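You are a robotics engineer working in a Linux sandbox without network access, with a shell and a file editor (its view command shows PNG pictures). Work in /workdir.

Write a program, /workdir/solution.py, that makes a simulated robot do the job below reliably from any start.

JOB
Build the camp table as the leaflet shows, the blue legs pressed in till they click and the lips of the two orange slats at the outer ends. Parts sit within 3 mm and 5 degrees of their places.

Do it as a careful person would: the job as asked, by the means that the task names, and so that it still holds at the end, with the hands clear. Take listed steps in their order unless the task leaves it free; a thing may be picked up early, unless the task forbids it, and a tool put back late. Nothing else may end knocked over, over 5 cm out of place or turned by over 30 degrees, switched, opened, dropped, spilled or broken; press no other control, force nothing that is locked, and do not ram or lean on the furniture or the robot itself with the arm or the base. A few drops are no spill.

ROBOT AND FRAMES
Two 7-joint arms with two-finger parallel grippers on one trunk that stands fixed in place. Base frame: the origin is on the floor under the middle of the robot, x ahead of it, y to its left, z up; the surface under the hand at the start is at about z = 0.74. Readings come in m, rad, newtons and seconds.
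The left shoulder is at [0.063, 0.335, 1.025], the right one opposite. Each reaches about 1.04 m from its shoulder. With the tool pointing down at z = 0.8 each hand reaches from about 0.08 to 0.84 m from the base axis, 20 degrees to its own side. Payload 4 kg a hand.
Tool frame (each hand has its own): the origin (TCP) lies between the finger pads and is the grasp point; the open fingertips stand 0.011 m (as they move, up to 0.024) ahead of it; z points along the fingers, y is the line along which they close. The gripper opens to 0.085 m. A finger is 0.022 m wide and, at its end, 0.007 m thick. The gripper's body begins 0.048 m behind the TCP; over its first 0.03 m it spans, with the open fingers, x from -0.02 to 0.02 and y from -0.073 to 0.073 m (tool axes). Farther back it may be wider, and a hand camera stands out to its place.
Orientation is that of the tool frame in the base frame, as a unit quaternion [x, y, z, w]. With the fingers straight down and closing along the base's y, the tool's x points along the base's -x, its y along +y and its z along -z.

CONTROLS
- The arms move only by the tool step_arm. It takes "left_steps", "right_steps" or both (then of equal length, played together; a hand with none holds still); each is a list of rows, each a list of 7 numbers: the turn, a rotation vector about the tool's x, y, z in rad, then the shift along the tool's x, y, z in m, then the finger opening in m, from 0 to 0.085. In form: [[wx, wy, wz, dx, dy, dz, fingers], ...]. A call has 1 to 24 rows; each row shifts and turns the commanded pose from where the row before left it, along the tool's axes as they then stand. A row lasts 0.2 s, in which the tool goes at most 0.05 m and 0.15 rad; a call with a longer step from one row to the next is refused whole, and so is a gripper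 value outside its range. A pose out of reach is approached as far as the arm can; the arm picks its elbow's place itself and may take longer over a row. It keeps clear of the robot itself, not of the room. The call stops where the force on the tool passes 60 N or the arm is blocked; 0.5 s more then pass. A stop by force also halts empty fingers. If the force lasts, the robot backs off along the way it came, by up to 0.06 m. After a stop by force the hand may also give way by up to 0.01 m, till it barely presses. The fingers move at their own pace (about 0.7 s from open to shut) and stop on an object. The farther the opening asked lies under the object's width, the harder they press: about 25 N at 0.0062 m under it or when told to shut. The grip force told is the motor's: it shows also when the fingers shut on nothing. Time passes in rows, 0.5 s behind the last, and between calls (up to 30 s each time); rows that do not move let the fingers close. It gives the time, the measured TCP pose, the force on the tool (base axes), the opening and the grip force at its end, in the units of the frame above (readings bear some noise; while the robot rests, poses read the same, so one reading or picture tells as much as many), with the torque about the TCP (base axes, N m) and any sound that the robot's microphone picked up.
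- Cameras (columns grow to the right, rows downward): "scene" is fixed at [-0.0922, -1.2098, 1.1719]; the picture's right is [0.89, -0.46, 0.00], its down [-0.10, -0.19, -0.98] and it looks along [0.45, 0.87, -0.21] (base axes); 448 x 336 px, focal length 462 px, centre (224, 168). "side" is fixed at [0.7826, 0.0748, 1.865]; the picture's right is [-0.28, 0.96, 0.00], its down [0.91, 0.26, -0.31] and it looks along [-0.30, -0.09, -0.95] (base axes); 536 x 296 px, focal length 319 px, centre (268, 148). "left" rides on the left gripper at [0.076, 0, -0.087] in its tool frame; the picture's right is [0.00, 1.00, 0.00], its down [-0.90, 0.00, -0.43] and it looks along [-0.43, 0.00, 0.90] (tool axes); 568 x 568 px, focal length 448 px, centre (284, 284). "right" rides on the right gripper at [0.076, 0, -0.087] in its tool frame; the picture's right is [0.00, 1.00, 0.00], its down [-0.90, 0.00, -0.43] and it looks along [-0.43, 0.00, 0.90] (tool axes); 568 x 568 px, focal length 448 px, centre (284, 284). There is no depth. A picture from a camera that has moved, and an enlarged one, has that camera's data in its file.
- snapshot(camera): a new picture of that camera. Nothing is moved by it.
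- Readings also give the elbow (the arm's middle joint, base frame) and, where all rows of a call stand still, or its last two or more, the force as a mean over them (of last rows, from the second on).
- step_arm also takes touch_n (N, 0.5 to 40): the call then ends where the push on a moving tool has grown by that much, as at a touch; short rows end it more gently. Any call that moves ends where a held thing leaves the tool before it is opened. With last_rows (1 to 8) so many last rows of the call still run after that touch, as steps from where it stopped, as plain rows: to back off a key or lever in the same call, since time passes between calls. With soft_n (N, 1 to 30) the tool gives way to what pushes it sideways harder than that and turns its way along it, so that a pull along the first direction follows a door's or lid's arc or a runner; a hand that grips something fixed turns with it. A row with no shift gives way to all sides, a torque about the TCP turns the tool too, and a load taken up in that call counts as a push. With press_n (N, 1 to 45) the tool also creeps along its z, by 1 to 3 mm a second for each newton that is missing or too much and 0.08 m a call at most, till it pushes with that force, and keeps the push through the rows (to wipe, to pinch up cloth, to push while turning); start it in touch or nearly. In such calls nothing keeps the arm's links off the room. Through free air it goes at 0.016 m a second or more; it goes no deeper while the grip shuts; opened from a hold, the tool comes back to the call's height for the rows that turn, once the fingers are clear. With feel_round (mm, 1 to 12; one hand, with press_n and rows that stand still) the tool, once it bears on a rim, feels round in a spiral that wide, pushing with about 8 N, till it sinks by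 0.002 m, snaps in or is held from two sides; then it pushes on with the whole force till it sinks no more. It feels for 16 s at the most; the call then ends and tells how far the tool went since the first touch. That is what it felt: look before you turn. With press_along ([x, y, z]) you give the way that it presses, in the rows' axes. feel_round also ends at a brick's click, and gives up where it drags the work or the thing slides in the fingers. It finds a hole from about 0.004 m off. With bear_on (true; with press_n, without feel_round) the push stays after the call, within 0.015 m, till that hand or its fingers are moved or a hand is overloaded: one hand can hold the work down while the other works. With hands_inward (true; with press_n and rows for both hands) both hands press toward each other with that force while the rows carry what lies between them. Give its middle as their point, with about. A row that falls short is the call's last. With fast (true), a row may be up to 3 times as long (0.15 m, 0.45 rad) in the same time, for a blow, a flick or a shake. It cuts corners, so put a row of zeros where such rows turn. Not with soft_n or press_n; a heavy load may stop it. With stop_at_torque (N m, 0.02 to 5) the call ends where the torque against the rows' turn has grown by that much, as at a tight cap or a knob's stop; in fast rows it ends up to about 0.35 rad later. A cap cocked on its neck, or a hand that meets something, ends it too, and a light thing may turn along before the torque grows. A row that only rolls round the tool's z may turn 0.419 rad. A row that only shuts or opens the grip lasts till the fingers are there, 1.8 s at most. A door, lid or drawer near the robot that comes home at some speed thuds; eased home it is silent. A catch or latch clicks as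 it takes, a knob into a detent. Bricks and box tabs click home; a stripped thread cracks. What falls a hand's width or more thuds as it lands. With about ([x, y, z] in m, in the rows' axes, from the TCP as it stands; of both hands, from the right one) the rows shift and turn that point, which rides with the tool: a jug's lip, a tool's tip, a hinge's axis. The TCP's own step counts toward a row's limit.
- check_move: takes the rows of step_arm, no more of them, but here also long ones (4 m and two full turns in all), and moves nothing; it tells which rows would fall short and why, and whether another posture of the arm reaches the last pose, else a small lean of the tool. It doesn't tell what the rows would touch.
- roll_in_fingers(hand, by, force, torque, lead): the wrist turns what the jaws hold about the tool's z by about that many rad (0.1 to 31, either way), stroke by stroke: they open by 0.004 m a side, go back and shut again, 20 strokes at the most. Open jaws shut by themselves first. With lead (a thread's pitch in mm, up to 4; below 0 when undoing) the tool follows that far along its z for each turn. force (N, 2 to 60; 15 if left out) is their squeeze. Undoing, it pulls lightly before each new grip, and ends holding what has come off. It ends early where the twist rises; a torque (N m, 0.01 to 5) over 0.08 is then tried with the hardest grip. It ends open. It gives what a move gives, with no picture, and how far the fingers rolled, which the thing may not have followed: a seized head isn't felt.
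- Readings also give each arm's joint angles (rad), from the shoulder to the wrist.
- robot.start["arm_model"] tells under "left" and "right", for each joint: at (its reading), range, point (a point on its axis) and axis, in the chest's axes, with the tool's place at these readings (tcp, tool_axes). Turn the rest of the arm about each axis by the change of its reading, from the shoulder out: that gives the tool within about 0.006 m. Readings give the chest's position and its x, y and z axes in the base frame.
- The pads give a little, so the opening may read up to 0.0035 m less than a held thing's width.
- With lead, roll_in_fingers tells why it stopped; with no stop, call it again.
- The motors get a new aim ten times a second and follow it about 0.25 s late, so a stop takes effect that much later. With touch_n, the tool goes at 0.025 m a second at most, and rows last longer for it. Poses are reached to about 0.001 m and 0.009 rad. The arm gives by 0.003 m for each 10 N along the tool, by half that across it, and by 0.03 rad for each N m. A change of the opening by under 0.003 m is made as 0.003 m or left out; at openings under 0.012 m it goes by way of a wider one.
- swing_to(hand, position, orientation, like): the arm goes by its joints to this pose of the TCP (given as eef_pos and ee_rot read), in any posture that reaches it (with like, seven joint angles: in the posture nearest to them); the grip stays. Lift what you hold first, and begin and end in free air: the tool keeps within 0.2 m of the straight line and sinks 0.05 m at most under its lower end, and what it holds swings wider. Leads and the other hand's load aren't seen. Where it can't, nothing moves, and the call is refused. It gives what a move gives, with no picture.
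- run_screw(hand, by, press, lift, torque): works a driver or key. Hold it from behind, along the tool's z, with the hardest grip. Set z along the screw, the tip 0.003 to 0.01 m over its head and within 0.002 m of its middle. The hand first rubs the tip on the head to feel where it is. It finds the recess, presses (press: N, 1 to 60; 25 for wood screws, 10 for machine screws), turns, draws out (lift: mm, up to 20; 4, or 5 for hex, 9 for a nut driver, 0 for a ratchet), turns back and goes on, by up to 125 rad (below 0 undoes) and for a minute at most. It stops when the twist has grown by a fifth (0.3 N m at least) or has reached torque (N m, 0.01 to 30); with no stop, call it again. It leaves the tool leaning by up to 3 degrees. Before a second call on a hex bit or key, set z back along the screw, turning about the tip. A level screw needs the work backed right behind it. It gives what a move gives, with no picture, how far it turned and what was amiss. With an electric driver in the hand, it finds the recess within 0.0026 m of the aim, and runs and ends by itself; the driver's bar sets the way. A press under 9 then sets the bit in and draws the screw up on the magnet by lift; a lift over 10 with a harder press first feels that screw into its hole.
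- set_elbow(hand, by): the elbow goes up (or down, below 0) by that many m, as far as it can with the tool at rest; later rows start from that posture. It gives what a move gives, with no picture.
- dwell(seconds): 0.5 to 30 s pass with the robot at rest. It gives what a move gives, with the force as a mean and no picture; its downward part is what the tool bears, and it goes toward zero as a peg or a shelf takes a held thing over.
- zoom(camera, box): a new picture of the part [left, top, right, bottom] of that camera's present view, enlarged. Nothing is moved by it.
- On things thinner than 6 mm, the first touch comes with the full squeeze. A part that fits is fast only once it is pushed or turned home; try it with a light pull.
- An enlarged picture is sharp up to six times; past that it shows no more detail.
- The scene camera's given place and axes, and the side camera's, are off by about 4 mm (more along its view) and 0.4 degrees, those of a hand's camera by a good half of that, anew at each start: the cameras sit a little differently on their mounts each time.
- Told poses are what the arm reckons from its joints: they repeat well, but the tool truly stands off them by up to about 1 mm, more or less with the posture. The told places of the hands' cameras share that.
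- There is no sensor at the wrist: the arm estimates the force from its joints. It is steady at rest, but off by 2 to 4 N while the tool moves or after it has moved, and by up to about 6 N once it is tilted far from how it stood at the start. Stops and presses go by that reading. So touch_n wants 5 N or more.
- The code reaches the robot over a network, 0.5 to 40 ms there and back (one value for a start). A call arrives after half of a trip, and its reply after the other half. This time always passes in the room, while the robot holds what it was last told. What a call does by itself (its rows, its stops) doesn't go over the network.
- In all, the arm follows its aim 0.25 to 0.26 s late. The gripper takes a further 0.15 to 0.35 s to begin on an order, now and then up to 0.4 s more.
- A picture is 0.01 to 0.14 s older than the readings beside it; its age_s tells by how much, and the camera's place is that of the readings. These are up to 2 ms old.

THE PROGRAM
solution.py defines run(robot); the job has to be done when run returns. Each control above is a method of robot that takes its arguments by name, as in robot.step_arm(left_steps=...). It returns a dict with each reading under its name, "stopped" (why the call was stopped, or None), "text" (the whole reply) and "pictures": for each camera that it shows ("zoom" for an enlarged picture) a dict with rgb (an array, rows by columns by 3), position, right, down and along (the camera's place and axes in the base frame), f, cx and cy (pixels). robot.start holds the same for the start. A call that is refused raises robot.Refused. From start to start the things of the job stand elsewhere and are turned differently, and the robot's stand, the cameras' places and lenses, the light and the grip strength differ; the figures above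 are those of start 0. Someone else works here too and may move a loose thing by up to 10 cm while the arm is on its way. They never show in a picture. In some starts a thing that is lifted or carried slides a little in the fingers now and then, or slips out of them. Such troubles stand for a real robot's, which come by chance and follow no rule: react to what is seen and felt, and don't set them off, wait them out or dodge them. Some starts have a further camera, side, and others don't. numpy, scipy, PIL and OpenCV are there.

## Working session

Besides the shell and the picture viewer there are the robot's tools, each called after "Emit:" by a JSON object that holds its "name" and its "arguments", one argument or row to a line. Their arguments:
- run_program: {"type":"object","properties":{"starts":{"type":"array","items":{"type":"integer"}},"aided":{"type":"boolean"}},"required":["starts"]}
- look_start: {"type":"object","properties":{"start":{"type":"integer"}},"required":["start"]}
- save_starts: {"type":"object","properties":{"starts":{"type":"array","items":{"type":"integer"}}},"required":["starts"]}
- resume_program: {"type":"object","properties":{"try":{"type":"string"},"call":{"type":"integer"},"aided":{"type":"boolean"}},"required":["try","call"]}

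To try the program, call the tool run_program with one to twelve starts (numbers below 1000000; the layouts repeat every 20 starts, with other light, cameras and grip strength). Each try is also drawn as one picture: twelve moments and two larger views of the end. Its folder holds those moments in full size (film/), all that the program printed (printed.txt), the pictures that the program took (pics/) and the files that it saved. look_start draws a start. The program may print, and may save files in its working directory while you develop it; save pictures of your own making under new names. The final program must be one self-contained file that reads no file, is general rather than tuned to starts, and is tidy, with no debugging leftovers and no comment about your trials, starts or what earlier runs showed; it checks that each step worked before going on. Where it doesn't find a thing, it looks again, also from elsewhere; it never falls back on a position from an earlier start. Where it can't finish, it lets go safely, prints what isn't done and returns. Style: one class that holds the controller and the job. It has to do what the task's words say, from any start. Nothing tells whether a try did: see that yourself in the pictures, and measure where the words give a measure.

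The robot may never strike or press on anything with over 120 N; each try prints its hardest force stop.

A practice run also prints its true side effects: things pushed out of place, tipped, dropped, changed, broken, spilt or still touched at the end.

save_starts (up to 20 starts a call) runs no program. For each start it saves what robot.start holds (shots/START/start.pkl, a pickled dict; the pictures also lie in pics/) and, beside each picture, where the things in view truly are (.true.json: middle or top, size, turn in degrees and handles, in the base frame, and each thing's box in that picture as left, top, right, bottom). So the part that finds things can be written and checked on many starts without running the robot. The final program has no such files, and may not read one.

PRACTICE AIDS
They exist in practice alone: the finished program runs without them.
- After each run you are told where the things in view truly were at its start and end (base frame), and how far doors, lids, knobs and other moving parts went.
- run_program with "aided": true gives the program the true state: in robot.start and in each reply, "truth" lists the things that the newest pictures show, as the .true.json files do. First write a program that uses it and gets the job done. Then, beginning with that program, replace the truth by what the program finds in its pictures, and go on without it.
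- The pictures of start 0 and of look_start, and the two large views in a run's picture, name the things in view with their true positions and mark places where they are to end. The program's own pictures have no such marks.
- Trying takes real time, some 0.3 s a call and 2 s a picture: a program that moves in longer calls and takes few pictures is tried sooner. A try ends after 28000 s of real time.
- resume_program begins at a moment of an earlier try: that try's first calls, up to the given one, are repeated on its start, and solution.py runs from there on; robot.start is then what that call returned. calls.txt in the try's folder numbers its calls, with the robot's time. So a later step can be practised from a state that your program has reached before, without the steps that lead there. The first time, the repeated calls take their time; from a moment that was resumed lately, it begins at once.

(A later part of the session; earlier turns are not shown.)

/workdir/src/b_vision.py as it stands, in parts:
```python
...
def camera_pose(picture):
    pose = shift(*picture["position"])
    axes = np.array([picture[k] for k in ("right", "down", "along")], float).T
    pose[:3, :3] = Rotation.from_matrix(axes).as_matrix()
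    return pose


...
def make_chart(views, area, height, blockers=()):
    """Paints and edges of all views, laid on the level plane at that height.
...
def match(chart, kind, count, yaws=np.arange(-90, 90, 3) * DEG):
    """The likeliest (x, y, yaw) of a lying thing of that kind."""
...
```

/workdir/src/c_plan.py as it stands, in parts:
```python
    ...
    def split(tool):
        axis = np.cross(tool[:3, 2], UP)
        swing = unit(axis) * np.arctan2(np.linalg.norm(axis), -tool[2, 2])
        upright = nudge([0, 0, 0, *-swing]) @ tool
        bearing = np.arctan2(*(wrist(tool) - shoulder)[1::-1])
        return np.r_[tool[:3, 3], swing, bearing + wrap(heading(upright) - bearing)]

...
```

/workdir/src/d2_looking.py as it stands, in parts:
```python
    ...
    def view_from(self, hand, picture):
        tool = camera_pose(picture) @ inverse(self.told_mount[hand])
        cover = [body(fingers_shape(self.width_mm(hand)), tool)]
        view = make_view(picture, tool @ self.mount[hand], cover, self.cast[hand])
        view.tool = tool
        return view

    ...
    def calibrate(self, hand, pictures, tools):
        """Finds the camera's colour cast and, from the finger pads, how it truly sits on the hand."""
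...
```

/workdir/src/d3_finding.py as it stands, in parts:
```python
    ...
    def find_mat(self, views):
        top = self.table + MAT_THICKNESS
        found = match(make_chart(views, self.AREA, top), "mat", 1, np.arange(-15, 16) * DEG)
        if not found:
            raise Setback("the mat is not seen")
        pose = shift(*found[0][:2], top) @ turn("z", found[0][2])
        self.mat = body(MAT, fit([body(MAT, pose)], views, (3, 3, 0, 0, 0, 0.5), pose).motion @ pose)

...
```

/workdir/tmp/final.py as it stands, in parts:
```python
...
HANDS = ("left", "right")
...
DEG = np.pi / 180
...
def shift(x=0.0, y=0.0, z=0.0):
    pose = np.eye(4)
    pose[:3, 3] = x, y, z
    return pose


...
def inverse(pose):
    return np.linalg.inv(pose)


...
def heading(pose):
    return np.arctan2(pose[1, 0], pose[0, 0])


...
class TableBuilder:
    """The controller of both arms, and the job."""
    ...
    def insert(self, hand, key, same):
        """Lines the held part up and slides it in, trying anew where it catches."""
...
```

Emit:
{"name": "run_program", "arguments": {
  "starts": [209,210,211,212,213,214,215,246,266,220,223,236]
}}

```text
start 209: the program ran to its end; ended at 775 s after 639 calls; force stops 0; side effects: none; picture: runs/034_start209/film.png
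truly, at the start (base frame, m): table spine middle [0.309, 0.044, 0.767], turned 119.0 degrees; black table skid middle [0.605, 0.378, 0.752], turned -178.0 degrees; pegged table rail middle [0.5, 0.046, 0.77], turned -92.0 degrees; black table skid middle [0.585, -0.344, 0.752], turned -179.0 degrees; pegged table rail middle [0.55, 0.045, 0.77], turned -92.0 degrees; bamboo slat middle [0.377, 0.455, 0.769], turned -92.0 degrees; bamboo slat middle [0.375, 0.387, 0.769], turned -92.0 degrees; bamboo slat middle [0.373, 0.319, 0.769], turned -92.0 degrees; bamboo slat middle [0.36, -0.131, 0.769], turned -92.0 degrees; bamboo slat middle [0.358, -0.199, 0.769], turned -92.0 degrees; orange edge slat middle [0.371, 0.251, 0.773], turned -92.0 degrees; orange edge slat middle [0.357, -0.267, 0.773], turned -92.0 degrees; blue table leg middle [0.269, -0.338, 0.813], turned -92.0 degrees; blue table leg middle [0.324, -0.339, 0.813], turned -92.0 degrees; blue table leg middle [0.379, -0.341, 0.813], turned -92.0 degrees; blue table leg middle [0.434, -0.342, 0.813], turned -92.0 degrees
truly, at the end (base frame, m): table spine middle [0.369, 0.061, 0.767], turned 89.0 degrees; black table skid middle [0.368, -0.045, 0.767], turned -91.0 degrees; pegged table rail middle [0.3, 0.061, 0.854], turned -91.0 degrees; black table skid middle [0.371, 0.166, 0.767], turned -91.0 degrees; pegged table rail middle [0.439, 0.059, 0.854], turned -91.0 degrees; bamboo slat middle [0.369, -0.024, 0.863], turned -91.0 degrees; bamboo slat middle [0.371, 0.145, 0.863], turned -91.0 degrees; bamboo slat middle [0.37, 0.102, 0.863], turned -91.0 degrees; bamboo slat middle [0.37, 0.061, 0.863], turned -91.0 degrees; bamboo slat middle [0.37, 0.019, 0.863], turned -91.0 degrees;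 orange edge slat middle [0.371, 0.186, 0.868], turned 89.0 degrees; orange edge slat middle [0.367, -0.066, 0.868], turned -91.0 degrees; blue table leg middle [0.437, -0.046, 0.808], turned -63.0 degrees; blue table leg middle [0.298, -0.043, 0.808], turned -33.0 degrees; blue table leg middle [0.301, 0.166, 0.808], turned -33.0 degrees; blue table leg middle [0.441, 0.165, 0.808], turned -33.0 degrees
the table is built

start 210: the program ran to its end; ended at 800 s after 658 calls; force stops 0; side effects: none; picture: runs/034_start210/film.png
truly, at the start (base frame, m): table spine middle [0.501, -0.009, 0.767], turned 56.0 degrees; black table skid middle [0.827, 0.322, 0.761], turned -85.0 degrees; pegged table rail middle [0.688, -0.027, 0.77], turned -92.0 degrees; black table skid middle [0.793, -0.378, 0.752], turned -177.0 degrees; pegged table rail middle [0.738, -0.029, 0.77], turned -92.0 degrees; bamboo slat middle [0.564, 0.381, 0.769], turned -92.0 degrees; bamboo slat middle [0.562, 0.313, 0.769], turned -92.0 degrees; bamboo slat middle [0.56, 0.245, 0.769], turned -92.0 degrees; bamboo slat middle [0.548, -0.205, 0.769], turned -92.0 degrees; bamboo slat middle [0.546, -0.272, 0.769], turned -92.0 degrees; orange edge slat middle [0.558, 0.177, 0.773], turned -92.0 degrees; orange edge slat middle [0.544, -0.34, 0.773], turned -92.0 degrees; blue table leg middle [0.457, -0.411, 0.813], turned -92.0 degrees; blue table leg middle [0.512, -0.413, 0.813], turned -92.0 degrees; blue table leg middle [0.567, -0.414, 0.813], turned -92.0 degrees; blue table leg middle [0.622, -0.416, 0.813], turned -92.0 degrees
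truly, at the end (base frame, m): table spine middle [0.531, -0.014, 0.767], turned 89.0 degrees; black table skid middle [0.532, 0.091, 0.767], turned -91.0 degrees; pegged table rail middle [0.461, -0.012, 0.854], turned -91.0 degrees; black table skid middle [0.529, -0.119, 0.767], turned -91.0 degrees; pegged table rail middle [0.601, -0.015, 0.854], turned -91.0 degrees; bamboo slat middle [0.529, -0.097, 0.863], turned -91.0 degrees; bamboo slat middle [0.531, 0.07, 0.863], turned -92.0 degrees; bamboo slat middle [0.532, 0.028, 0.863], turned -91.0 degrees; bamboo slat middle [0.531, -0.014, 0.863], turned -91.0 degrees; bamboo slat middle [0.53, -0.056, 0.863], turned -92.0 degrees; orange edge slat middle [0.533, 0.112, 0.868], turned 89.0 degrees; orange edge slat middle [0.529, -0.14, 0.868], turned -91.0 degrees; blue table leg middle [0.459, -0.118, 0.808], turned -63.0 degrees; blue table leg middle [0.599, -0.12, 0.808], turned -63.0 degrees; blue table leg middle [0.462, 0.092, 0.808], turned -42.0 degrees; blue table leg middle [0.602, 0.09, 0.808], turned -63.0 degrees
setback: the skid left the right hand
the table is built

start 211: the program ran to its end; ended at 846 s after 687 calls; force stops 0; side effects: none; picture: runs/034_start211/film.png
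truly, at the start (base frame, m): table spine middle [0.547, 0.037, 0.767], turned 148.0 degrees; black table skid middle [0.824, 0.388, 0.762], turned -110.0 degrees; pegged table rail middle [0.713, 0.055, 0.77], turned -90.0 degrees; black table skid middle [0.803, -0.303, 0.764], turned 129.0 degrees; pegged table rail middle [0.763, 0.055, 0.77], turned -90.0 degrees; bamboo slat middle [0.579, 0.46, 0.769], turned -90.0 degrees; bamboo slat middle [0.579, 0.392, 0.769], turned -90.0 degrees; bamboo slat middle [0.579, 0.324, 0.769], turned -90.0 degrees; bamboo slat middle [0.578, -0.126, 0.769], turned -90.0 degrees; bamboo slat middle [0.578, -0.194, 0.769], turned -90.0 degrees; orange edge slat middle [0.578, 0.256, 0.773], turned -90.0 degrees; orange edge slat middle [0.578, -0.262, 0.773], turned -90.0 degrees; blue table leg middle [0.493, -0.335, 0.813], turned -90.0 degrees; blue table leg middle [0.548, -0.335, 0.813], turned -90.0 degrees; blue table leg middle [0.603, -0.335, 0.813], turned -90.0 degrees; blue table leg middle [0.658, -0.335, 0.813], turned -90.0 degrees
truly, at the end (base frame, m): table spine middle [0.555, 0.064, 0.767], turned 90.0 degrees; black table skid middle [0.556, -0.041, 0.767], turned -90.0 degrees; pegged table rail middle [0.486, 0.064, 0.854], turned 90.0 degrees; black table skid middle [0.555, 0.169, 0.767], turned 90.0 degrees; pegged table rail middle [0.626, 0.063, 0.854], turned -90.0 degrees; bamboo slat middle [0.556, -0.02, 0.863], turned -90.0 degrees; bamboo slat middle [0.556, 0.147, 0.863], turned -90.0 degrees; bamboo slat middle [0.556, 0.106, 0.863], turned -90.0 degrees; bamboo slat middle [0.556, 0.064, 0.863], turned -90.0 degrees; bamboo slat middle [0.557, 0.022, 0.863], turned -90.0 degrees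; orange edge slat middle [0.556, 0.19, 0.868], turned 90.0 degrees; orange edge slat middle [0.557, -0.062, 0.868], turned -90.0 degrees; blue table leg middle [0.485, 0.17, 0.808], turned -30.0 degrees; blue table leg middle [0.486, -0.041, 0.808], turned -60.0 degrees; blue table leg middle [0.625, 0.169, 0.808], turned -60.0 degrees; slat rest middle [0.579, 0.358, 0.759], turned -90.0 degrees
setback: the skid left the left hand
the table is built

start 212: the program ran to its end; ended at 1031 s after 809 calls; force stops 0; side effects: none; picture: runs/034_start212/film.png
truly, at the start (base frame, m): table spine middle [0.411, -0.127, 0.767], turned 178.0 degrees; black table skid middle [0.632, 0.306, 0.767], turned -169.0 degrees; pegged table rail middle [0.601, -0.059, 0.77], turned -92.0 degrees; black table skid middle [0.652, -0.413, 0.767], turned -58.0 degrees; pegged table rail middle [0.651, -0.061, 0.77], turned -92.0 degrees; bamboo slat middle [0.479, 0.35, 0.769], turned -92.0 degrees; bamboo slat middle [0.477, 0.282, 0.769], turned -92.0 degrees; bamboo slat middle [0.475, 0.214, 0.769], turned -92.0 degrees; bamboo slat middle [0.46, -0.236, 0.769], turned -92.0 degrees; bamboo slat middle [0.458, -0.304, 0.769], turned -92.0 degrees; orange edge slat middle [0.473, 0.146, 0.773], turned -92.0 degrees; orange edge slat middle [0.456, -0.372, 0.773], turned -92.0 degrees; blue table leg middle [0.369, -0.442, 0.813], turned -92.0 degrees; blue table leg middle [0.424, -0.444, 0.813], turned -92.0 degrees; blue table leg middle [0.479, -0.445, 0.813], turned -92.0 degrees; blue table leg middle [0.534, -0.447, 0.813], turned -92.0 degrees
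truly, at the end (base frame, m): table spine middle [0.449, -0.046, 0.767], turned 88.0 degrees; black table skid middle [0.446, -0.151, 0.767], turned -92.0 degrees; pegged table rail middle [0.379, -0.044, 0.854], turned -92.0 degrees; black table skid middle [0.452, 0.059, 0.767], turned -92.0 degrees; pegged table rail middle [0.519, -0.049, 0.854], turned -92.0 degrees; bamboo slat middle [0.447, -0.13, 0.863], turned -92.0 degrees; bamboo slat middle [0.451, 0.038, 0.863], turned -92.0 degrees; bamboo slat middle [0.45, -0.005, 0.863], turned -92.0 degrees; bamboo slat middle [0.449, -0.046, 0.863], turned -92.0 degrees; bamboo slat middle [0.448, -0.088, 0.863], turned -92.0 degrees; orange edge slat middle [0.452, 0.079, 0.868], turned 88.0 degrees; orange edge slat middle [0.445, -0.172, 0.868], turned -92.0 degrees; blue table leg middle [0.522, 0.057, 0.808], turned -33.0 degrees; blue table leg middle [0.516, -0.153, 0.808], turned -33.0 degrees; blue table leg middle [0.376, -0.149, 0.808], turned -28.0 degrees; blue table leg middle [0.382, 0.061, 0.808], turned -33.0 degrees
setback: the spine is no longer where it was
setback: the orange left the right hand
the table is built

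start 213: the program ran to its end; ended at 871 s after 702 calls; force stops 0; side effects: none; picture: runs/034_start213/film.png
truly, at the start (base frame, m): table spine middle [0.551, 0.105, 0.767], turned -108.0 degrees; black table skid middle [0.786, 0.41, 0.76], turned 54.0 degrees; pegged table rail middle [0.653, 0.09, 0.77], turned -90.0 degrees; black table skid middle [0.778, -0.208, 0.76], turned 130.0 degrees; pegged table rail middle [0.703, 0.09, 0.77], turned -90.0 degrees; bamboo slat middle [0.518, 0.495, 0.769], turned -90.0 degrees; bamboo slat middle [0.518, 0.427, 0.769], turned -90.0 degrees; bamboo slat middle [0.518, 0.359, 0.769], turned -90.0 degrees; bamboo slat middle [0.518, -0.091, 0.769], turned -90.0 degrees; bamboo slat middle [0.518, -0.159, 0.769], turned -90.0 degrees; orange edge slat middle [0.518, 0.291, 0.773], turned -90.0 degrees; orange edge slat middle [0.518, -0.227, 0.773], turned -90.0 degrees; blue table leg middle [0.433, -0.3, 0.813], turned -90.0 degrees; blue table leg middle [0.488, -0.3, 0.813], turned -90.0 degrees; blue table leg middle [0.543, -0.3, 0.813], turned -90.0 degrees; blue table leg middle [0.598, -0.3, 0.813], turned -90.0 degrees
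truly, at the end (base frame, m): table spine middle [0.491, 0.1, 0.767], turned -90.0 degrees; black table skid middle [0.492, -0.005, 0.767], turned -90.0 degrees; pegged table rail middle [0.421, 0.099, 0.854], turned -90.0 degrees; black table skid middle [0.491, 0.205, 0.767], turned 90.0 degrees; pegged table rail middle [0.561, 0.1, 0.854], turned -90.0 degrees; bamboo slat middle [0.492, 0.015, 0.863], turned -90.0 degrees; bamboo slat middle [0.491, 0.183, 0.863], turned -90.0 degrees; bamboo slat middle [0.491, 0.141, 0.863], turned -90.0 degrees; bamboo slat middle [0.492, 0.099, 0.863], turned -90.0 degrees; bamboo slat middle [0.492, 0.057, 0.863], turned -89.0 degrees; orange edge slat middle [0.49, 0.225, 0.868], turned 91.0 degrees; orange edge slat middle [0.492, -0.027, 0.868], turned -90.0 degrees; blue table leg middle [0.422, -0.006, 0.808], turned -43.0 degrees; blue table leg middle [0.562, -0.005, 0.808], turned -60.0 degrees; blue table leg middle [0.421, 0.204, 0.808], turned -30.0 degrees; blue table leg middle [0.561, 0.205, 0.808], turned -16.0 degrees
setback: the skid left the right hand
the table is built

start 214: the program ran to its end; ended at 946 s after 755 calls; force stops 0; side effects: none; picture: runs/034_start214/film.png
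truly, at the start (base frame, m): table spine middle [0.357, 0.01, 0.767], turned 150.0 degrees; black table skid middle [0.586, 0.277, 0.765], turned 90.0 degrees; pegged table rail middle [0.503, 0.04, 0.77], turned -90.0 degrees; black table skid middle [0.642, -0.264, 0.76], turned -66.0 degrees; pegged table rail middle [0.553, 0.04, 0.77], turned -90.0 degrees; bamboo slat middle [0.368, 0.445, 0.769], turned -90.0 degrees; bamboo slat middle [0.368, 0.377, 0.769], turned -90.0 degrees; bamboo slat middle [0.368, 0.309, 0.769], turned -90.0 degrees; bamboo slat middle [0.368, -0.141, 0.769], turned -90.0 degrees; bamboo slat middle [0.368, -0.209, 0.769], turned -90.0 degrees; orange edge slat middle [0.368, 0.241, 0.773], turned -90.0 degrees; orange edge slat middle [0.368, -0.277, 0.773], turned -90.0 degrees; blue table leg middle [0.283, -0.35, 0.813], turned -90.0 degrees; blue table leg middle [0.338, -0.35, 0.813], turned -90.0 degrees; blue table leg middle [0.393, -0.35, 0.813], turned -90.0 degrees; blue table leg middle [0.448, -0.35, 0.813], turned -90.0 degrees
truly, at the end (base frame, m): table spine middle [0.369, 0.048, 0.767], turned 91.0 degrees; black table skid middle [0.371, -0.057, 0.767], turned 91.0 degrees; pegged table rail middle [0.439, 0.048, 0.854], turned -89.0 degrees; black table skid middle [0.368, 0.153, 0.767], turned -90.0 degrees; pegged table rail middle [0.299, 0.048, 0.854], turned -89.0 degrees; bamboo slat middle [0.37, -0.035, 0.863], turned -90.0 degrees; bamboo slat middle [0.368, 0.132, 0.863], turned -90.0 degrees; bamboo slat middle [0.369, 0.09, 0.863], turned -90.0 degrees; bamboo slat middle [0.369, 0.048, 0.863], turned -90.0 degrees; bamboo slat middle [0.37, 0.006, 0.863], turned -90.0 degrees; orange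 edge slat middle [0.368, 0.174, 0.868], turned 91.0 degrees; orange edge slat middle [0.371, -0.078, 0.868], turned -90.0 degrees; blue table leg middle [0.301, -0.058, 0.808], turned -29.0 degrees; blue table leg middle [0.441, -0.056, 0.808], turned -60.0 degrees; blue table leg middle [0.298, 0.153, 0.808], turned -29.0 degrees; blue table leg middle [0.438, 0.154, 0.808], turned -19.0 degrees
setback: the skid left the left hand
setback: the rail is no longer where it was
setback: the orange left the right hand
the table is built

start 215: the program ran to its end; ended at 760 s after 636 calls; force stops 0; side effects: none; picture: runs/034_start215/film.png
truly, at the start (base frame, m): table spine middle [0.397, 0.033, 0.767], turned 83.0 degrees; black table skid middle [0.713, 0.27, 0.761], turned -82.0 degrees; pegged table rail middle [0.587, 0.007, 0.77], turned -90.0 degrees; black table skid middle [0.652, -0.381, 0.767], turned -169.0 degrees; pegged table rail middle [0.637, 0.007, 0.77], turned -90.0 degrees; bamboo slat middle [0.449, 0.411, 0.769], turned -90.0 degrees; bamboo slat middle [0.45, 0.343, 0.769], turned -90.0 degrees; bamboo slat middle [0.45, 0.275, 0.769], turned -90.0 degrees; bamboo slat middle [0.453, -0.175, 0.769], turned -90.0 degrees; bamboo slat middle [0.453, -0.243, 0.769], turned -90.0 degrees; orange edge slat middle [0.451, 0.207, 0.773], turned -90.0 degrees; orange edge slat middle [0.453, -0.311, 0.773], turned -90.0 degrees; blue table leg middle [0.369, -0.384, 0.813], turned -90.0 degrees; blue table leg middle [0.424, -0.384, 0.813], turned -90.0 degrees; blue table leg middle [0.479, -0.384, 0.813], turned -90.0 degrees; blue table leg middle [0.534, -0.383, 0.813], turned -90.0 degrees
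truly, at the end (base frame, m): table spine middle [0.449, 0.017, 0.767], turned 91.0 degrees; black table skid middle [0.448, 0.122, 0.767], turned -90.0 degrees; pegged table rail middle [0.379, 0.016, 0.854], turned -89.0 degrees; black table skid middle [0.45, -0.088, 0.767], turned -90.0 degrees; pegged table rail middle [0.519, 0.017, 0.854], turned -90.0 degrees; bamboo slat middle [0.449, -0.067, 0.863], turned -90.0 degrees; bamboo slat middle [0.449, 0.1, 0.863], turned -89.0 degrees; bamboo slat middle [0.448, 0.059, 0.863], turned -90.0 degrees; bamboo slat middle [0.449, 0.016, 0.863], turned -90.0 degrees; bamboo slat middle [0.45, -0.026, 0.863], turned -90.0 degrees; orange edge slat middle [0.449, 0.142, 0.868], turned 90.0 degrees; orange edge slat middle [0.45, -0.11, 0.868], turned -90.0 degrees; blue table leg middle [0.38, -0.089, 0.808], turned -60.0 degrees; blue table leg middle [0.52, -0.088, 0.808], turned -59.0 degrees; blue table leg middle [0.378, 0.122, 0.808], turned -30.0 degrees; blue table leg middle [0.518, 0.122, 0.808], turned -60.0 degrees
the table is built

start 246: the program ran to its end; ended at 837 s after 697 calls; force stops 0; side effects: none; picture: runs/034_start246/film.png
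truly, at the start (base frame, m): table spine middle [0.528, 0.067, 0.767], turned 32.0 degrees; black table skid middle [0.821, 0.424, 0.76], turned 68.0 degrees; pegged table rail middle [0.693, 0.101, 0.77], turned -89.0 degrees; black table skid middle [0.787, -0.209, 0.763], turned 32.0 degrees; pegged table rail middle [0.743, 0.102, 0.77], turned -89.0 degrees; bamboo slat middle [0.549, 0.503, 0.769], turned -89.0 degrees; bamboo slat middle [0.55, 0.435, 0.769], turned -89.0 degrees; bamboo slat middle [0.552, 0.367, 0.769], turned -89.0 degrees; bamboo slat middle [0.562, -0.083, 0.769], turned -89.0 degrees; bamboo slat middle [0.563, -0.15, 0.769], turned -89.0 degrees; orange edge slat middle [0.553, 0.299, 0.773], turned -89.0 degrees; orange edge slat middle [0.565, -0.218, 0.773], turned -89.0 degrees; blue table leg middle [0.481, -0.293, 0.813], turned -89.0 degrees; blue table leg middle [0.536, -0.292, 0.813], turned -89.0 degrees; blue table leg middle [0.591, -0.291, 0.813], turned -89.0 degrees; blue table leg middle [0.646, -0.29, 0.813], turned -89.0 degrees
truly, at the end (base frame, m): table spine middle [0.536, 0.11, 0.767], turned 91.0 degrees; black table skid middle [0.536, 0.215, 0.767], turned -89.0 degrees; pegged table rail middle [0.467, 0.108, 0.854], turned -89.0 degrees; black table skid middle [0.538, 0.005, 0.767], turned 91.0 degrees; pegged table rail middle [0.607, 0.111, 0.854], turned -89.0 degrees; bamboo slat middle [0.538, 0.026, 0.863], turned -89.0 degrees; bamboo slat middle [0.537, 0.194, 0.863], turned -89.0 degrees; bamboo slat middle [0.537, 0.151, 0.863], turned -89.0 degrees; bamboo slat middle [0.538, 0.11, 0.863], turned -89.0 degrees; bamboo slat middle [0.538, 0.068, 0.863], turned -89.0 degrees; orange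 edge slat middle [0.536, 0.236, 0.868], turned 91.0 degrees; orange edge slat middle [0.539, -0.016, 0.868], turned -89.0 degrees; blue table leg middle [0.606, 0.216, 0.808], turned 2.0 degrees; blue table leg middle [0.468, 0.004, 0.808], turned -58.0 degrees; blue table leg middle [0.466, 0.214, 0.808], turned -27.0 degrees; slat rest middle [0.551, 0.401, 0.759], turned -89.0 degrees
the table is built

start 266: the program ran to its end; ended at 813 s after 656 calls; force stops 0; side effects: none; picture: runs/034_start266/film.png
truly, at the start (base frame, m): table spine middle [0.528, 0.067, 0.767], turned 32.0 degrees; black table skid middle [0.821, 0.424, 0.76], turned 68.0 degrees; pegged table rail middle [0.693, 0.102, 0.77], turned -89.0 degrees; black table skid middle [0.787, -0.209, 0.763], turned 32.0 degrees; pegged table rail middle [0.743, 0.103, 0.77], turned -89.0 degrees; bamboo slat middle [0.549, 0.504, 0.769], turned -89.0 degrees; bamboo slat middle [0.55, 0.436, 0.769], turned -89.0 degrees; bamboo slat middle [0.552, 0.368, 0.769], turned -89.0 degrees; bamboo slat middle [0.562, -0.082, 0.769], turned -89.0 degrees; bamboo slat middle [0.563, -0.15, 0.769], turned -89.0 degrees; orange edge slat middle [0.553, 0.3, 0.773], turned -89.0 degrees; orange edge slat middle [0.565, -0.218, 0.773], turned -89.0 degrees; blue table leg middle [0.481, -0.293, 0.813], turned -89.0 degrees; blue table leg middle [0.536, -0.292, 0.813], turned -89.0 degrees; blue table leg middle [0.591, -0.291, 0.813], turned -89.0 degrees; blue table leg middle [0.646, -0.289, 0.813], turned -89.0 degrees
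truly, at the end (base frame, m): table spine middle [0.534, 0.108, 0.767], turned 91.0 degrees; black table skid middle [0.532, 0.213, 0.767], turned -89.0 degrees; pegged table rail middle [0.465, 0.106, 0.854], turned -89.0 degrees; black table skid middle [0.536, 0.003, 0.767], turned 91.0 degrees; pegged table rail middle [0.605, 0.109, 0.854], turned -89.0 degrees; bamboo slat middle [0.537, 0.023, 0.863], turned -88.0 degrees; bamboo slat middle [0.533, 0.192, 0.863], turned -89.0 degrees; bamboo slat middle [0.534, 0.149, 0.863], turned -89.0 degrees; bamboo slat middle [0.535, 0.108, 0.863], turned -89.0 degrees; bamboo slat middle [0.536, 0.066, 0.863], turned -89.0 degrees; orange edge slat middle [0.532, 0.234, 0.868], turned 91.0 degrees; orange edge slat middle [0.538, -0.018, 0.868], turned -88.0 degrees; blue table leg middle [0.601, 0.214, 0.808], turned 4.0 degrees; blue table leg middle [0.606, 0.004, 0.808], turned -58.0 degrees; blue table leg middle [0.466, 0.001, 0.808], turned -57.0 degrees; blue table leg middle [0.462, 0.211, 0.808], turned -27.0 degrees
the table is built

start 220: the program ran to its end; ended at 850 s after 680 calls; force stops 0; side effects: none; picture: runs/034_start220/film.png
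truly, at the start (base frame, m): table spine middle [0.408, 0.043, 0.767], turned -36.0 degrees; black table skid middle [0.699, 0.263, 0.76], turned -78.0 degrees; pegged table rail middle [0.561, -0.023, 0.77], turned -94.0 degrees; black table skid middle [0.641, -0.294, 0.764], turned 48.0 degrees; pegged table rail middle [0.618, -0.018, 0.77], turned -88.0 degrees; bamboo slat middle [0.418, 0.395, 0.769], turned -90.0 degrees; bamboo slat middle [0.418, 0.327, 0.769], turned -90.0 degrees; bamboo slat middle [0.418, 0.259, 0.769], turned -90.0 degrees; bamboo slat middle [0.418, -0.191, 0.769], turned -90.0 degrees; bamboo slat middle [0.418, -0.259, 0.769], turned -90.0 degrees; orange edge slat middle [0.418, 0.191, 0.773], turned -90.0 degrees; orange edge slat middle [0.418, -0.327, 0.773], turned -90.0 degrees; blue table leg middle [0.333, -0.4, 0.813], turned -90.0 degrees; blue table leg middle [0.388, -0.4, 0.813], turned -90.0 degrees; blue table leg middle [0.443, -0.4, 0.813], turned -90.0 degrees; blue table leg middle [0.498, -0.4, 0.813], turned -90.0 degrees
truly, at the end (base frame, m): table spine middle [0.42, -0.004, 0.767], turned -90.0 degrees; black table skid middle [0.421, -0.11, 0.767], turned -90.0 degrees; pegged table rail middle [0.351, -0.005, 0.854], turned -90.0 degrees; black table skid middle [0.42, 0.101, 0.767], turned 90.0 degrees; pegged table rail middle [0.49, -0.004, 0.854], turned -90.0 degrees; bamboo slat middle [0.421, -0.088, 0.863], turned -90.0 degrees; bamboo slat middle [0.42, 0.08, 0.863], turned -90.0 degrees; bamboo slat middle [0.42, 0.037, 0.863], turned -90.0 degrees; bamboo slat middle [0.42, -0.004, 0.863], turned -90.0 degrees; bamboo slat middle [0.42, -0.047, 0.863], turned -89.0 degrees; orange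 edge slat middle [0.42, 0.122, 0.868], turned 91.0 degrees; orange edge slat middle [0.421, -0.131, 0.868], turned -89.0 degrees; blue table leg middle [0.351, -0.11, 0.808], turned -59.0 degrees; blue table leg middle [0.491, -0.109, 0.808], turned -61.0 degrees; blue table leg middle [0.35, 0.101, 0.808], turned -30.0 degrees; blue table leg middle [0.49, 0.102, 0.808], turned -30.0 degrees
setback: the rail is no longer where it was
the table is built

start 223: the program ran to its end; ended at 812 s after 529 calls; force stops 0; side effects: table rail is still touched; picture: runs/034_start223/film.png
truly, at the start (base frame, m): table spine middle [0.534, 0.044, 0.767], turned 35.0 degrees; black table skid middle [0.823, 0.437, 0.761], turned -101.0 degrees; pegged table rail middle [0.695, 0.099, 0.77], turned -91.0 degrees; black table skid middle [0.83, -0.196, 0.76], turned -120.0 degrees; pegged table rail middle [0.787, 0.038, 0.749], turned 91.0 degrees; bamboo slat middle [0.565, 0.506, 0.769], turned -91.0 degrees; bamboo slat middle [0.564, 0.438, 0.769], turned -91.0 degrees; bamboo slat middle [0.563, 0.37, 0.769], turned -91.0 degrees; bamboo slat middle [0.558, -0.08, 0.769], turned -91.0 degrees; bamboo slat middle [0.557, -0.148, 0.769], turned -91.0 degrees; orange edge slat middle [0.563, 0.302, 0.773], turned -91.0 degrees; orange edge slat middle [0.556, -0.216, 0.773], turned -91.0 degrees; blue table leg middle [0.47, -0.288, 0.813], turned -91.0 degrees; blue table leg middle [0.525, -0.289, 0.813], turned -91.0 degrees; blue table leg middle [0.58, -0.289, 0.813], turned -91.0 degrees; blue table leg middle [0.635, -0.29, 0.813], turned -91.0 degrees
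truly, at the end (base frame, m): table spine middle [0.553, 0.115, 0.767], turned 101.0 degrees; black table skid middle [0.533, 0.218, 0.767], turned 101.0 degrees; pegged table rail middle [0.485, 0.102, 0.854], turned -79.0 degrees; black table skid middle [0.573, 0.012, 0.767], turned -79.0 degrees; pegged table rail middle [0.159, 0.026, 0.179], turned -167.0 degrees; bamboo slat middle [0.565, 0.506, 0.769], turned -91.0 degrees; bamboo slat middle [0.564, 0.438, 0.769], turned -91.0 degrees; bamboo slat middle [0.564, 0.37, 0.769], turned -91.0 degrees; bamboo slat middle [0.559, -0.083, 0.769], turned -91.0 degrees; bamboo slat middle [0.557, -0.151, 0.769], turned -91.0 degrees; orange edge slat middle [0.715, 0.381, 0.765], turned 180.0 degrees; orange edge slat middle [0.555, -0.219, 0.773], turned -91.0 degrees; blue table leg middle [0.602, 0.232, 0.808], turned -78.0 degrees; blue table leg middle [0.504, -0.001, 0.808], turned -50.0 degrees; blue table leg middle [0.642, 0.025, 0.808], turned -50.0 degrees; blue table leg middle [0.464, 0.205, 0.808], turned -50.0 degrees
setback: the frame is no longer where it was
setback: the frame is no longer where it was
setback: the frame is no longer where it was
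setback: there is no room to lay the rail down
setback: there is no room to lay the rail down
setback: there is no room to lay the rail down
setback: there is no room to lay the rail down
setback: there is no room to lay the rail down
setback: there is no room to lay the rail down
setback: there is no room to lay the rail down
setback: there is no room to lay the rail down
setback: there is no room to lay the rail down
not done: rail, bamboo, orange

start 236: the program ran to its end; ended at 811 s after 686 calls; force stops 0; side effects: none; picture: runs/034_start236/film.png
truly, at the start (base frame, m): table spine middle [0.488, 0.072, 0.767], turned 16.0 degrees; black table skid middle [0.698, 0.441, 0.767], turned -13.0 degrees; pegged table rail middle [0.664, 0.086, 0.77], turned -90.0 degrees; black table skid middle [0.73, -0.314, 0.767], turned -162.0 degrees; pegged table rail middle [0.714, 0.086, 0.77], turned -90.0 degrees; bamboo slat middle [0.529, 0.491, 0.769], turned -90.0 degrees; bamboo slat middle [0.529, 0.423, 0.769], turned -90.0 degrees; bamboo slat middle [0.529, 0.355, 0.769], turned -90.0 degrees; bamboo slat middle [0.529, -0.095, 0.769], turned -90.0 degrees; bamboo slat middle [0.529, -0.163, 0.769], turned -90.0 degrees; orange edge slat middle [0.529, 0.287, 0.773], turned -90.0 degrees; orange edge slat middle [0.529, -0.231, 0.773], turned -90.0 degrees; blue table leg middle [0.444, -0.304, 0.813], turned -90.0 degrees; blue table leg middle [0.499, -0.304, 0.813], turned -90.0 degrees; blue table leg middle [0.554, -0.304, 0.813], turned -90.0 degrees; blue table leg middle [0.609, -0.304, 0.813], turned -90.0 degrees
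truly, at the end (base frame, m): table spine middle [0.504, 0.094, 0.767], turned 90.0 degrees; black table skid middle [0.504, 0.199, 0.767], turned -90.0 degrees; pegged table rail middle [0.434, 0.094, 0.854], turned -90.0 degrees; black table skid middle [0.504, -0.011, 0.767], turned -90.0 degrees; pegged table rail middle [0.574, 0.093, 0.854], turned -90.0 degrees; bamboo slat middle [0.504, 0.01, 0.863], turned -90.0 degrees; bamboo slat middle [0.505, 0.178, 0.863], turned -90.0 degrees; bamboo slat middle [0.504, 0.136, 0.863], turned -90.0 degrees; bamboo slat middle [0.505, 0.094, 0.863], turned -91.0 degrees; bamboo slat middle [0.504, 0.052, 0.863], turned -90.0 degrees; orange edge slat middle [0.505, 0.22, 0.868], turned 90.0 degrees; orange edge slat middle [0.504, -0.033, 0.868], turned -90.0 degrees; blue table leg middle [0.434, -0.011, 0.808], turned -60.0 degrees; blue table leg middle [0.574, -0.012, 0.808], turned -61.0 degrees; blue table leg middle [0.434, 0.199, 0.808], turned -30.0 degrees; blue table leg middle [0.575, 0.199, 0.808], turned -31.0 degrees
setback: the spine is no longer where it was
the table is built
```

View /workdir/runs/034_start223/film.png

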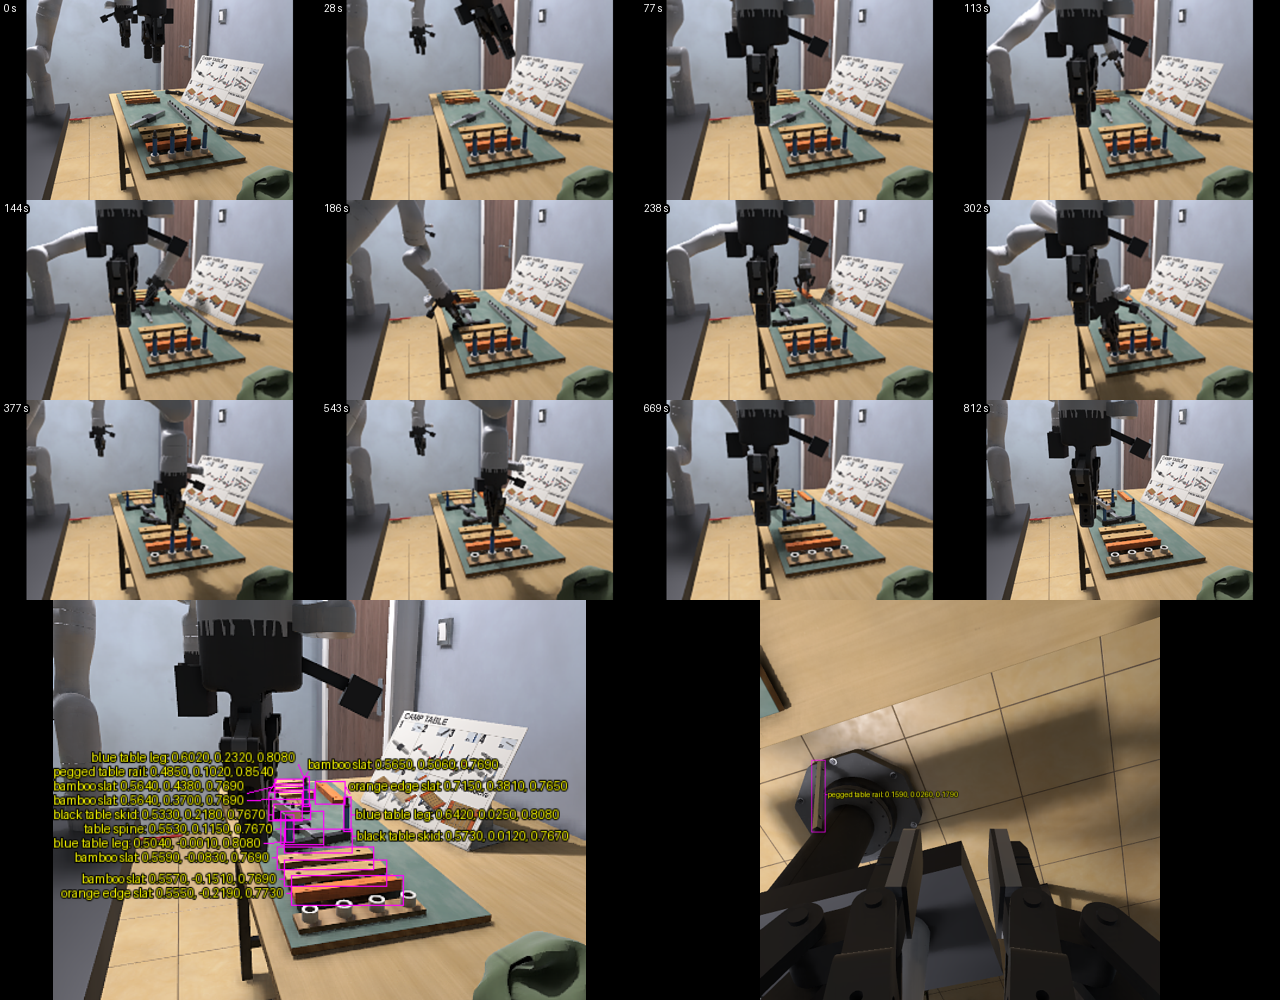

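```bash
cd /workdir && awk '$1>400' runs/034_start223/calls.txt | awk '{printf "%s:%s:%s  ", $1,$2,substr($4,1,4)}' | fold -w 200; echo; ls runs/034_start223/pics/*.png | tail -32 | xargs -n1 basename | tr '\n' ' '; cat tmp/emb.py
```

```text
401:576.9:snap  402:578.4:step  403:579.4:dwel  404:579.5:snap  405:583.9:step  406:586.8:step  407:588.3:step  408:590.0:step  409:591.7:step  410:595.1:step  411:596.0:step  412:597.7:step  413:600.
6:step  414:602.5:step  415:603.6:step  416:605.5:step  417:608.6:step  418:610.9:step  419:611.9:dwel  420:612.0:snap  421:613.3:step  422:614.4:dwel  423:614.4:snap  424:616.7:step  425:617.7:dwel  
426:617.7:snap  427:619.9:step  428:620.9:dwel  429:620.9:snap  430:628.0:step  431:632.3:step  432:633.3:dwel  433:633.3:snap  434:634.6:step  435:635.6:dwel  436:635.6:snap  437:637.3:step  438:639.
9:step  439:641.0:step  440:642.1:step  441:644.9:step  442:646.0:dwel  443:646.0:snap  444:647.1:step  445:647.9:step  446:648.9:dwel  447:648.9:snap  448:650.3:step  449:651.3:dwel  450:651.4:snap  
451:653.5:step  452:654.7:step  453:655.7:dwel  454:655.7:snap  455:656.6:step  456:657.3:step  457:658.5:step  458:659.4:step  459:660.6:step  460:661.7:dwel  461:661.7:snap  462:662.7:step  463:663.
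7:dwel  464:663.7:snap  465:667.9:step  466:668.9:dwel  467:668.9:snap  468:670.3:step  469:671.3:dwel  470:671.3:snap  471:672.7:step  472:673.7:dwel  473:673.7:snap  474:675.2:step  475:676.3:dwel  
476:676.3:snap  477:701.4:step  478:705.2:step  479:706.2:dwel  480:706.2:snap  481:707.4:step  482:708.5:dwel  483:708.5:snap  484:710.2:step  485:722.5:set_  486:726.4:step  487:730.7:step  488:731.
7:dwel  489:731.8:snap  490:734.1:step  491:735.1:dwel  492:735.1:snap  493:736.9:step  494:740.8:step  495:741.8:dwel  496:741.9:snap  497:743.7:step  498:744.7:dwel  499:744.8:snap  500:746.4:step  
501:748.2:step  502:749.9:step  503:751.0:step  504:756.9:step  505:757.9:dwel  506:757.9:snap  507:758.8:step  508:759.9:dwel  509:759.9:snap  510:763.0:step  511:764.0:dwel  512:764.0:snap  513:765.
1:step  514:766.1:dwel  515:766.2:snap  516:767.1:step  517:768.9:step  518:770.1:step  519:771.2:step  520:772.1:step  521:773.1:step  522:775.9:set_  523:781.1:step  524:783.7:step  525:784.9:step  
526:806.2:step  527:807.3:step  528:808.3:step  529:811.6:step  
424_right.png 427_right.png 436_right.png 439_right.png 442_right.png 445_right.png 462_right.png 465_right.png 468_right.png 471_right.png 475_left.png 479_left.png 486_left.png 490_left.png 493_left.png 497_left.png 504_left.png 507_left.png 511_left.png 514_left.png 517_left.png 520_left.png 525_right.png 528_right.png 534_left.png 537_left.png 541_left.png 545_left.png 552_left.png 555_left.png 558_right.png 561_right.png """emb.py RUN CALL: prints a harness that starts from the logged model"""
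import sys
from st import *
b=state(sys.argv[1],int(sys.argv[2]))
L=lambda p:'np.array(%s)'%np.round(p,6).tolist()
names={id(LEAFLET):'LEAFLET',id(RACK):'RACK',id(CUP):'CUP'}
print('''
_build = TableBuilder.build
def build_(self):
    self.mat = body(MAT, %s); self.table = %r; self.site = %s
    self.fixtures = [%s]
    self.parts = [%s]
    for key, i in %r: self.slots[key] = self.parts[i]
    self.survey(self.LOOKOUTS[:3] + self.LOOKOUTS[5:8])
    self.review(False)
    _build(self)
TableBuilder.build = build_
''' % (L(b.mat.pose),float(b.table),L(b.site),', '.join('body(%s, %s)'%(names[id(f.shape)],L(f.pose)) for f in b.fixtures),
 ', '.join('new_part(%r, %s)'%(p.kind,L(p.pose)) for p in b.parts),[(k,[i for i,q in enumerate(b.parts) if q is p][0]) for k,p in b.slots.items() if p]))
```

```bash
cd /workdir && cat > tmp/ex.py <<'E'
import sys,glob,json,numpy as np,cv2
sys.path.insert(0,'/workdir')
exec(''.join(open(f).read() for f in sorted(glob.glob('/workdir/src/*.py'))))
def pics(run):
    out=[]
    for f in sorted(glob.glob(f'/workdir/runs/{run}/pics/*.json'),key=lambda f:int(f.split('/')[-1].split('_')[0])):
        n,h=f.split('/')[-1][:-5].split('_')[:2]
        if int(n)==0 or h not in HANDS: continue
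        j=json.load(open(f)); j['file']=f[:-5]+'.png'; j['n']=int(n); j['hand']=h; out.append(j)
    return out
def load(j):
    j['rgb']=cv2.imread(j['file'])[...,::-1].copy(); return j
NOM=shift(0.076,0,-0.087); NOM[:3,:3]=Rotation.from_matrix(np.array([[0,1,0],[-.903,0,-.43],[-.43,0,.903]]).T).as_matrix()
def builder():
    st={'chest position':[0,0,1.025]}
    for h in HANDS: st.update({h+'_eef_pos':[.5,0,1],h+'_ee_rot':[0,1,0,0],h+'_opening':.085})
    return TableBuilder(SimpleNamespace(start=st))
def survey(run,n=10):
    b=builder(); P=[load(j) for j in pics(run)[:n]]; V=[]
    for h in HANDS[::-1]:
        p=[j for j in P[:10] if j['hand']==h]
        b.calibrate(h,p,[camera_pose(j)@inverse(NOM) for j in p])
    return b,P,[b.view_from(j['hand'],j) for j in P]
E
cd tmp && python - <<'E'
from ex import *
b,P,V=survey('034_start223',18)
print([(j['n'],j['hand']) for j in P], b.cast)
b.find_mat(V[:10]); print(b.mat.pose[:3,3],np.degrees(heading(b.mat.pose)))
ch=make_chart(V[:10],b.AREA,.755); print(match(ch,'mat',3,np.arange(-15,16)*DEG))
top=np.vstack([np.hstack([cv2.resize(j['rgb'][...,::-1],(250,250)) for j in P[i:i+5]]) for i in (0,5)])
m=np.hstack([cv2.resize(np.uint8(np.clip(ch.layers[k],0,1)*255),(300,480)) for k in ('mat','plain','warm')])
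m=cv2.cvtColor(cv2.copyMakeBorder(m,0,0,0,350,0),cv2.COLOR_GRAY2BGR)
cv2.imwrite('a.png',np.vstack([top,m]))
E
```

```text
[(8, 'right'), (12, 'right'), (15, 'right'), (19, 'right'), (22, 'right'), (27, 'left'), (31, 'left'), (34, 'left'), (38, 'left'), (41, 'left'), (47, 'right'), (50, 'right'), (59, 'right'), (67, 'right'), (70, 'right'), (77, 'left'), (80, 'left'), (91, 'left')] {'right': (np.float32(0.06313262), np.float32(-0.010424234)), 'left': (np.float32(-0.011324309), np.float32(-0.0026832595))}
[0.59927232 0.10072126 0.75499999] -0.6655555004178018
[(np.float64(0.6), np.float64(0.09900000000000009), np.float64(-0.017453292519943295)), (np.float64(0.6), np.float64(0.04500000000000004), np.float64(-0.017453292519943295)), (np.float64(0.6), np.float64(0.16500000000000004), np.float64(-0.017453292519943295))]
```

View /workdir/tmp/a.png

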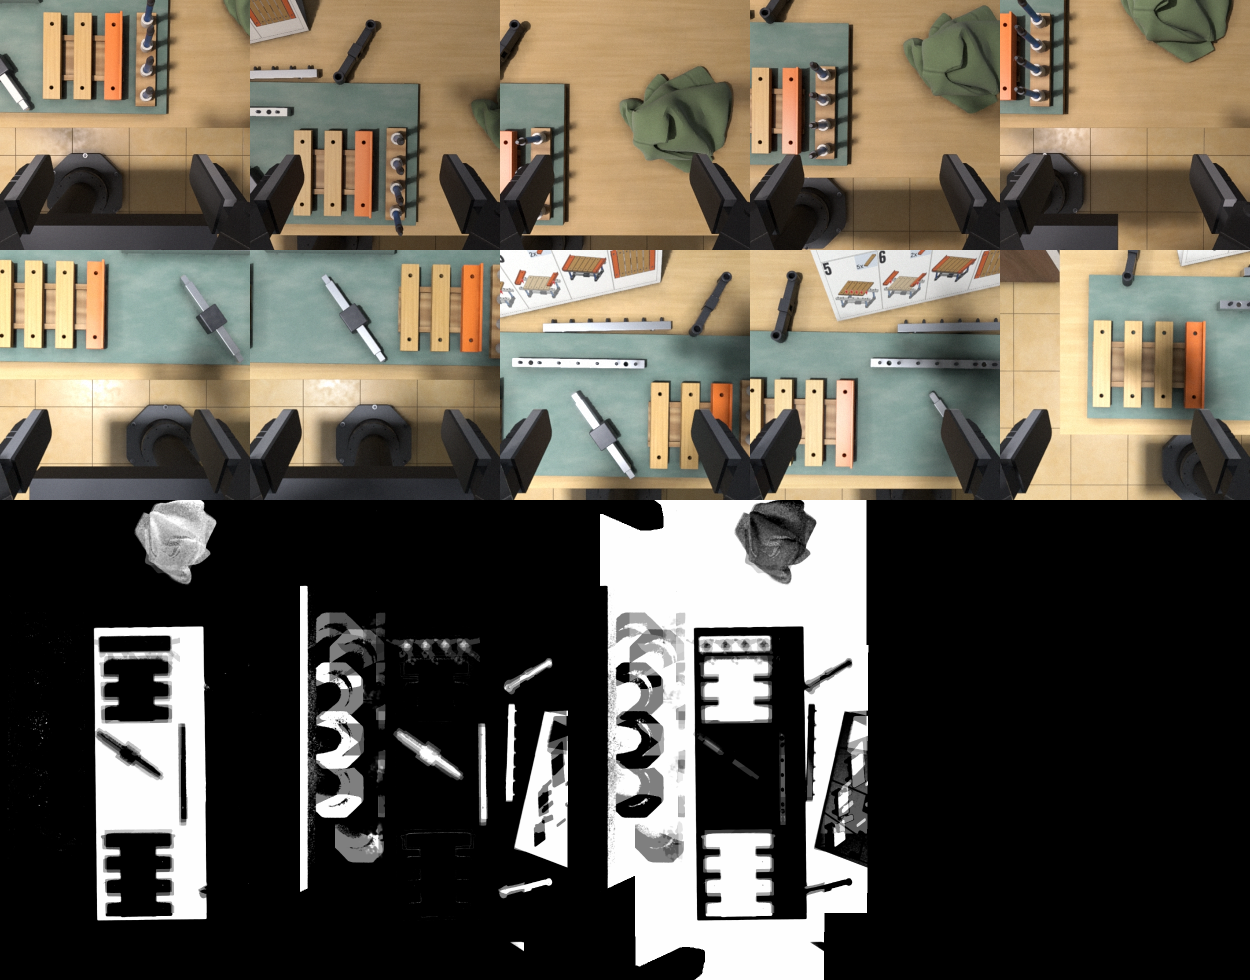

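```bash
cd /workdir/tmp && cat >> ex.py <<'E'
def sheet(run,a,b,size=156,cols=8):
    T=[]
    for j in pics(run):
        if a<=j['n']<=b:
            t=cv2.resize(cv2.imread(j['file']),(size,size),interpolation=cv2.INTER_AREA); cv2.putText(t,f"{j['n']}{j['hand'][0]}",(3,size-6),0,.5,(0,255,255),2); T.append(t)
    T+=[np.zeros_like(T[0])]*(-len(T)%cols)
    cv2.imwrite('a.png',np.vstack([np.hstack(T[i:i+cols]) for i in range(0,len(T),cols)]))
E
python -c "
from ex import *
sheet('034_start223',42,270)"
```

```text
(no output)
```

View /workdir/tmp/a.png

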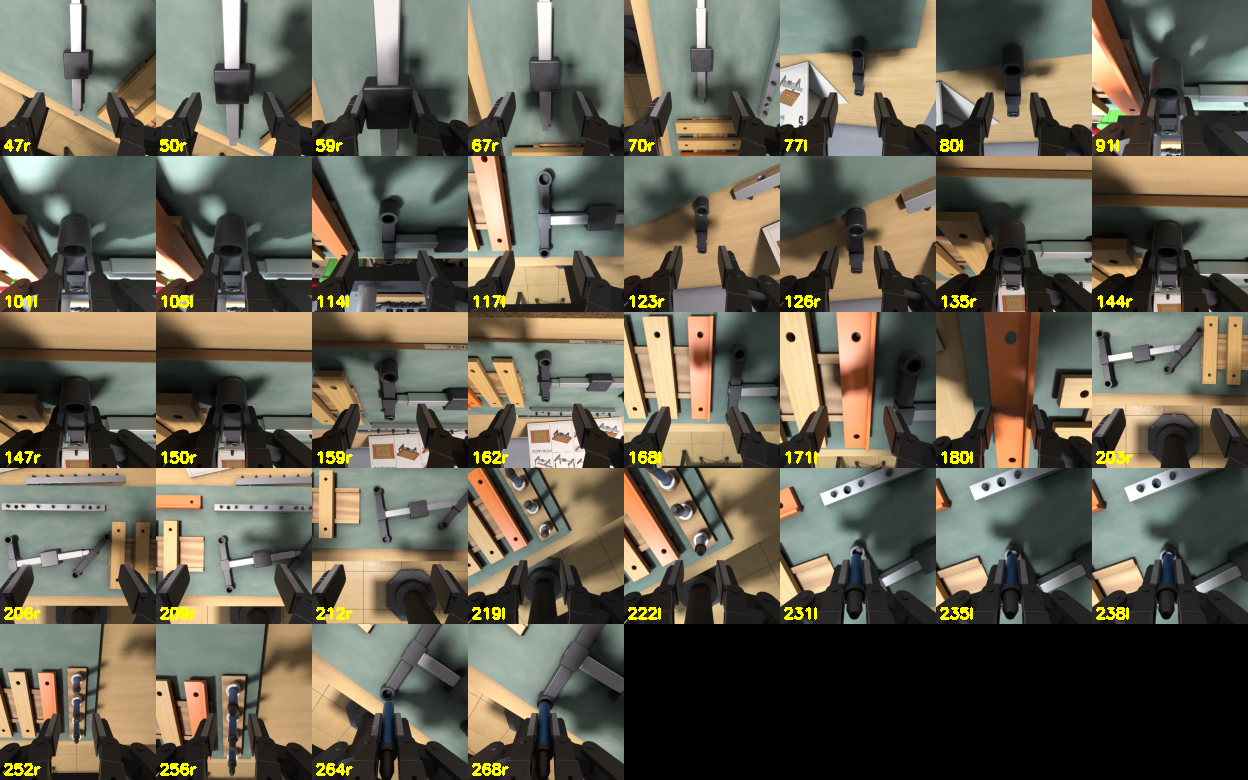

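```bash
cd /workdir/tmp && python -c "
from ex import *
sheet('034_start223',269,600,size=125,cols=10)"; sed -n 150,200p ../runs/034_start223/calls.txt | awk '{printf "%s:%s:%s  ", $1,$2,substr($4,1,4)}' | fold -w 200
```

```text
150:227.8:step  151:228.9:step  152:235.3:step  153:236.2:step  154:237.2:dwel  155:237.2:snap  156:238.1:step  157:239.4:step  158:240.6:step  159:241.5:step  160:242.8:step  161:246.5:step  162:247.
2:step  163:248.9:step  164:250.5:step  165:254.1:step  166:255.0:step  167:256.7:step  168:259.6:step  169:260.8:step  170:261.9:step  171:263.8:step  172:266.9:step  173:269.0:step  174:270.0:dwel  
175:270.0:snap  176:272.1:step  177:273.2:dwel  178:273.2:snap  179:275.5:step  180:276.5:dwel  181:276.6:snap  182:278.7:step  183:279.7:dwel  184:279.7:snap  185:286.7:step  186:291.5:step  187:292.
5:dwel  188:293.2:step  189:294.3:dwel  190:294.3:snap  191:295.3:step  192:296.4:dwel  193:296.4:snap  194:298.0:step  195:301.2:step  196:302.5:step  197:303.6:step  198:307.5:step  199:308.2:step  
200:309.3:dwel  
```

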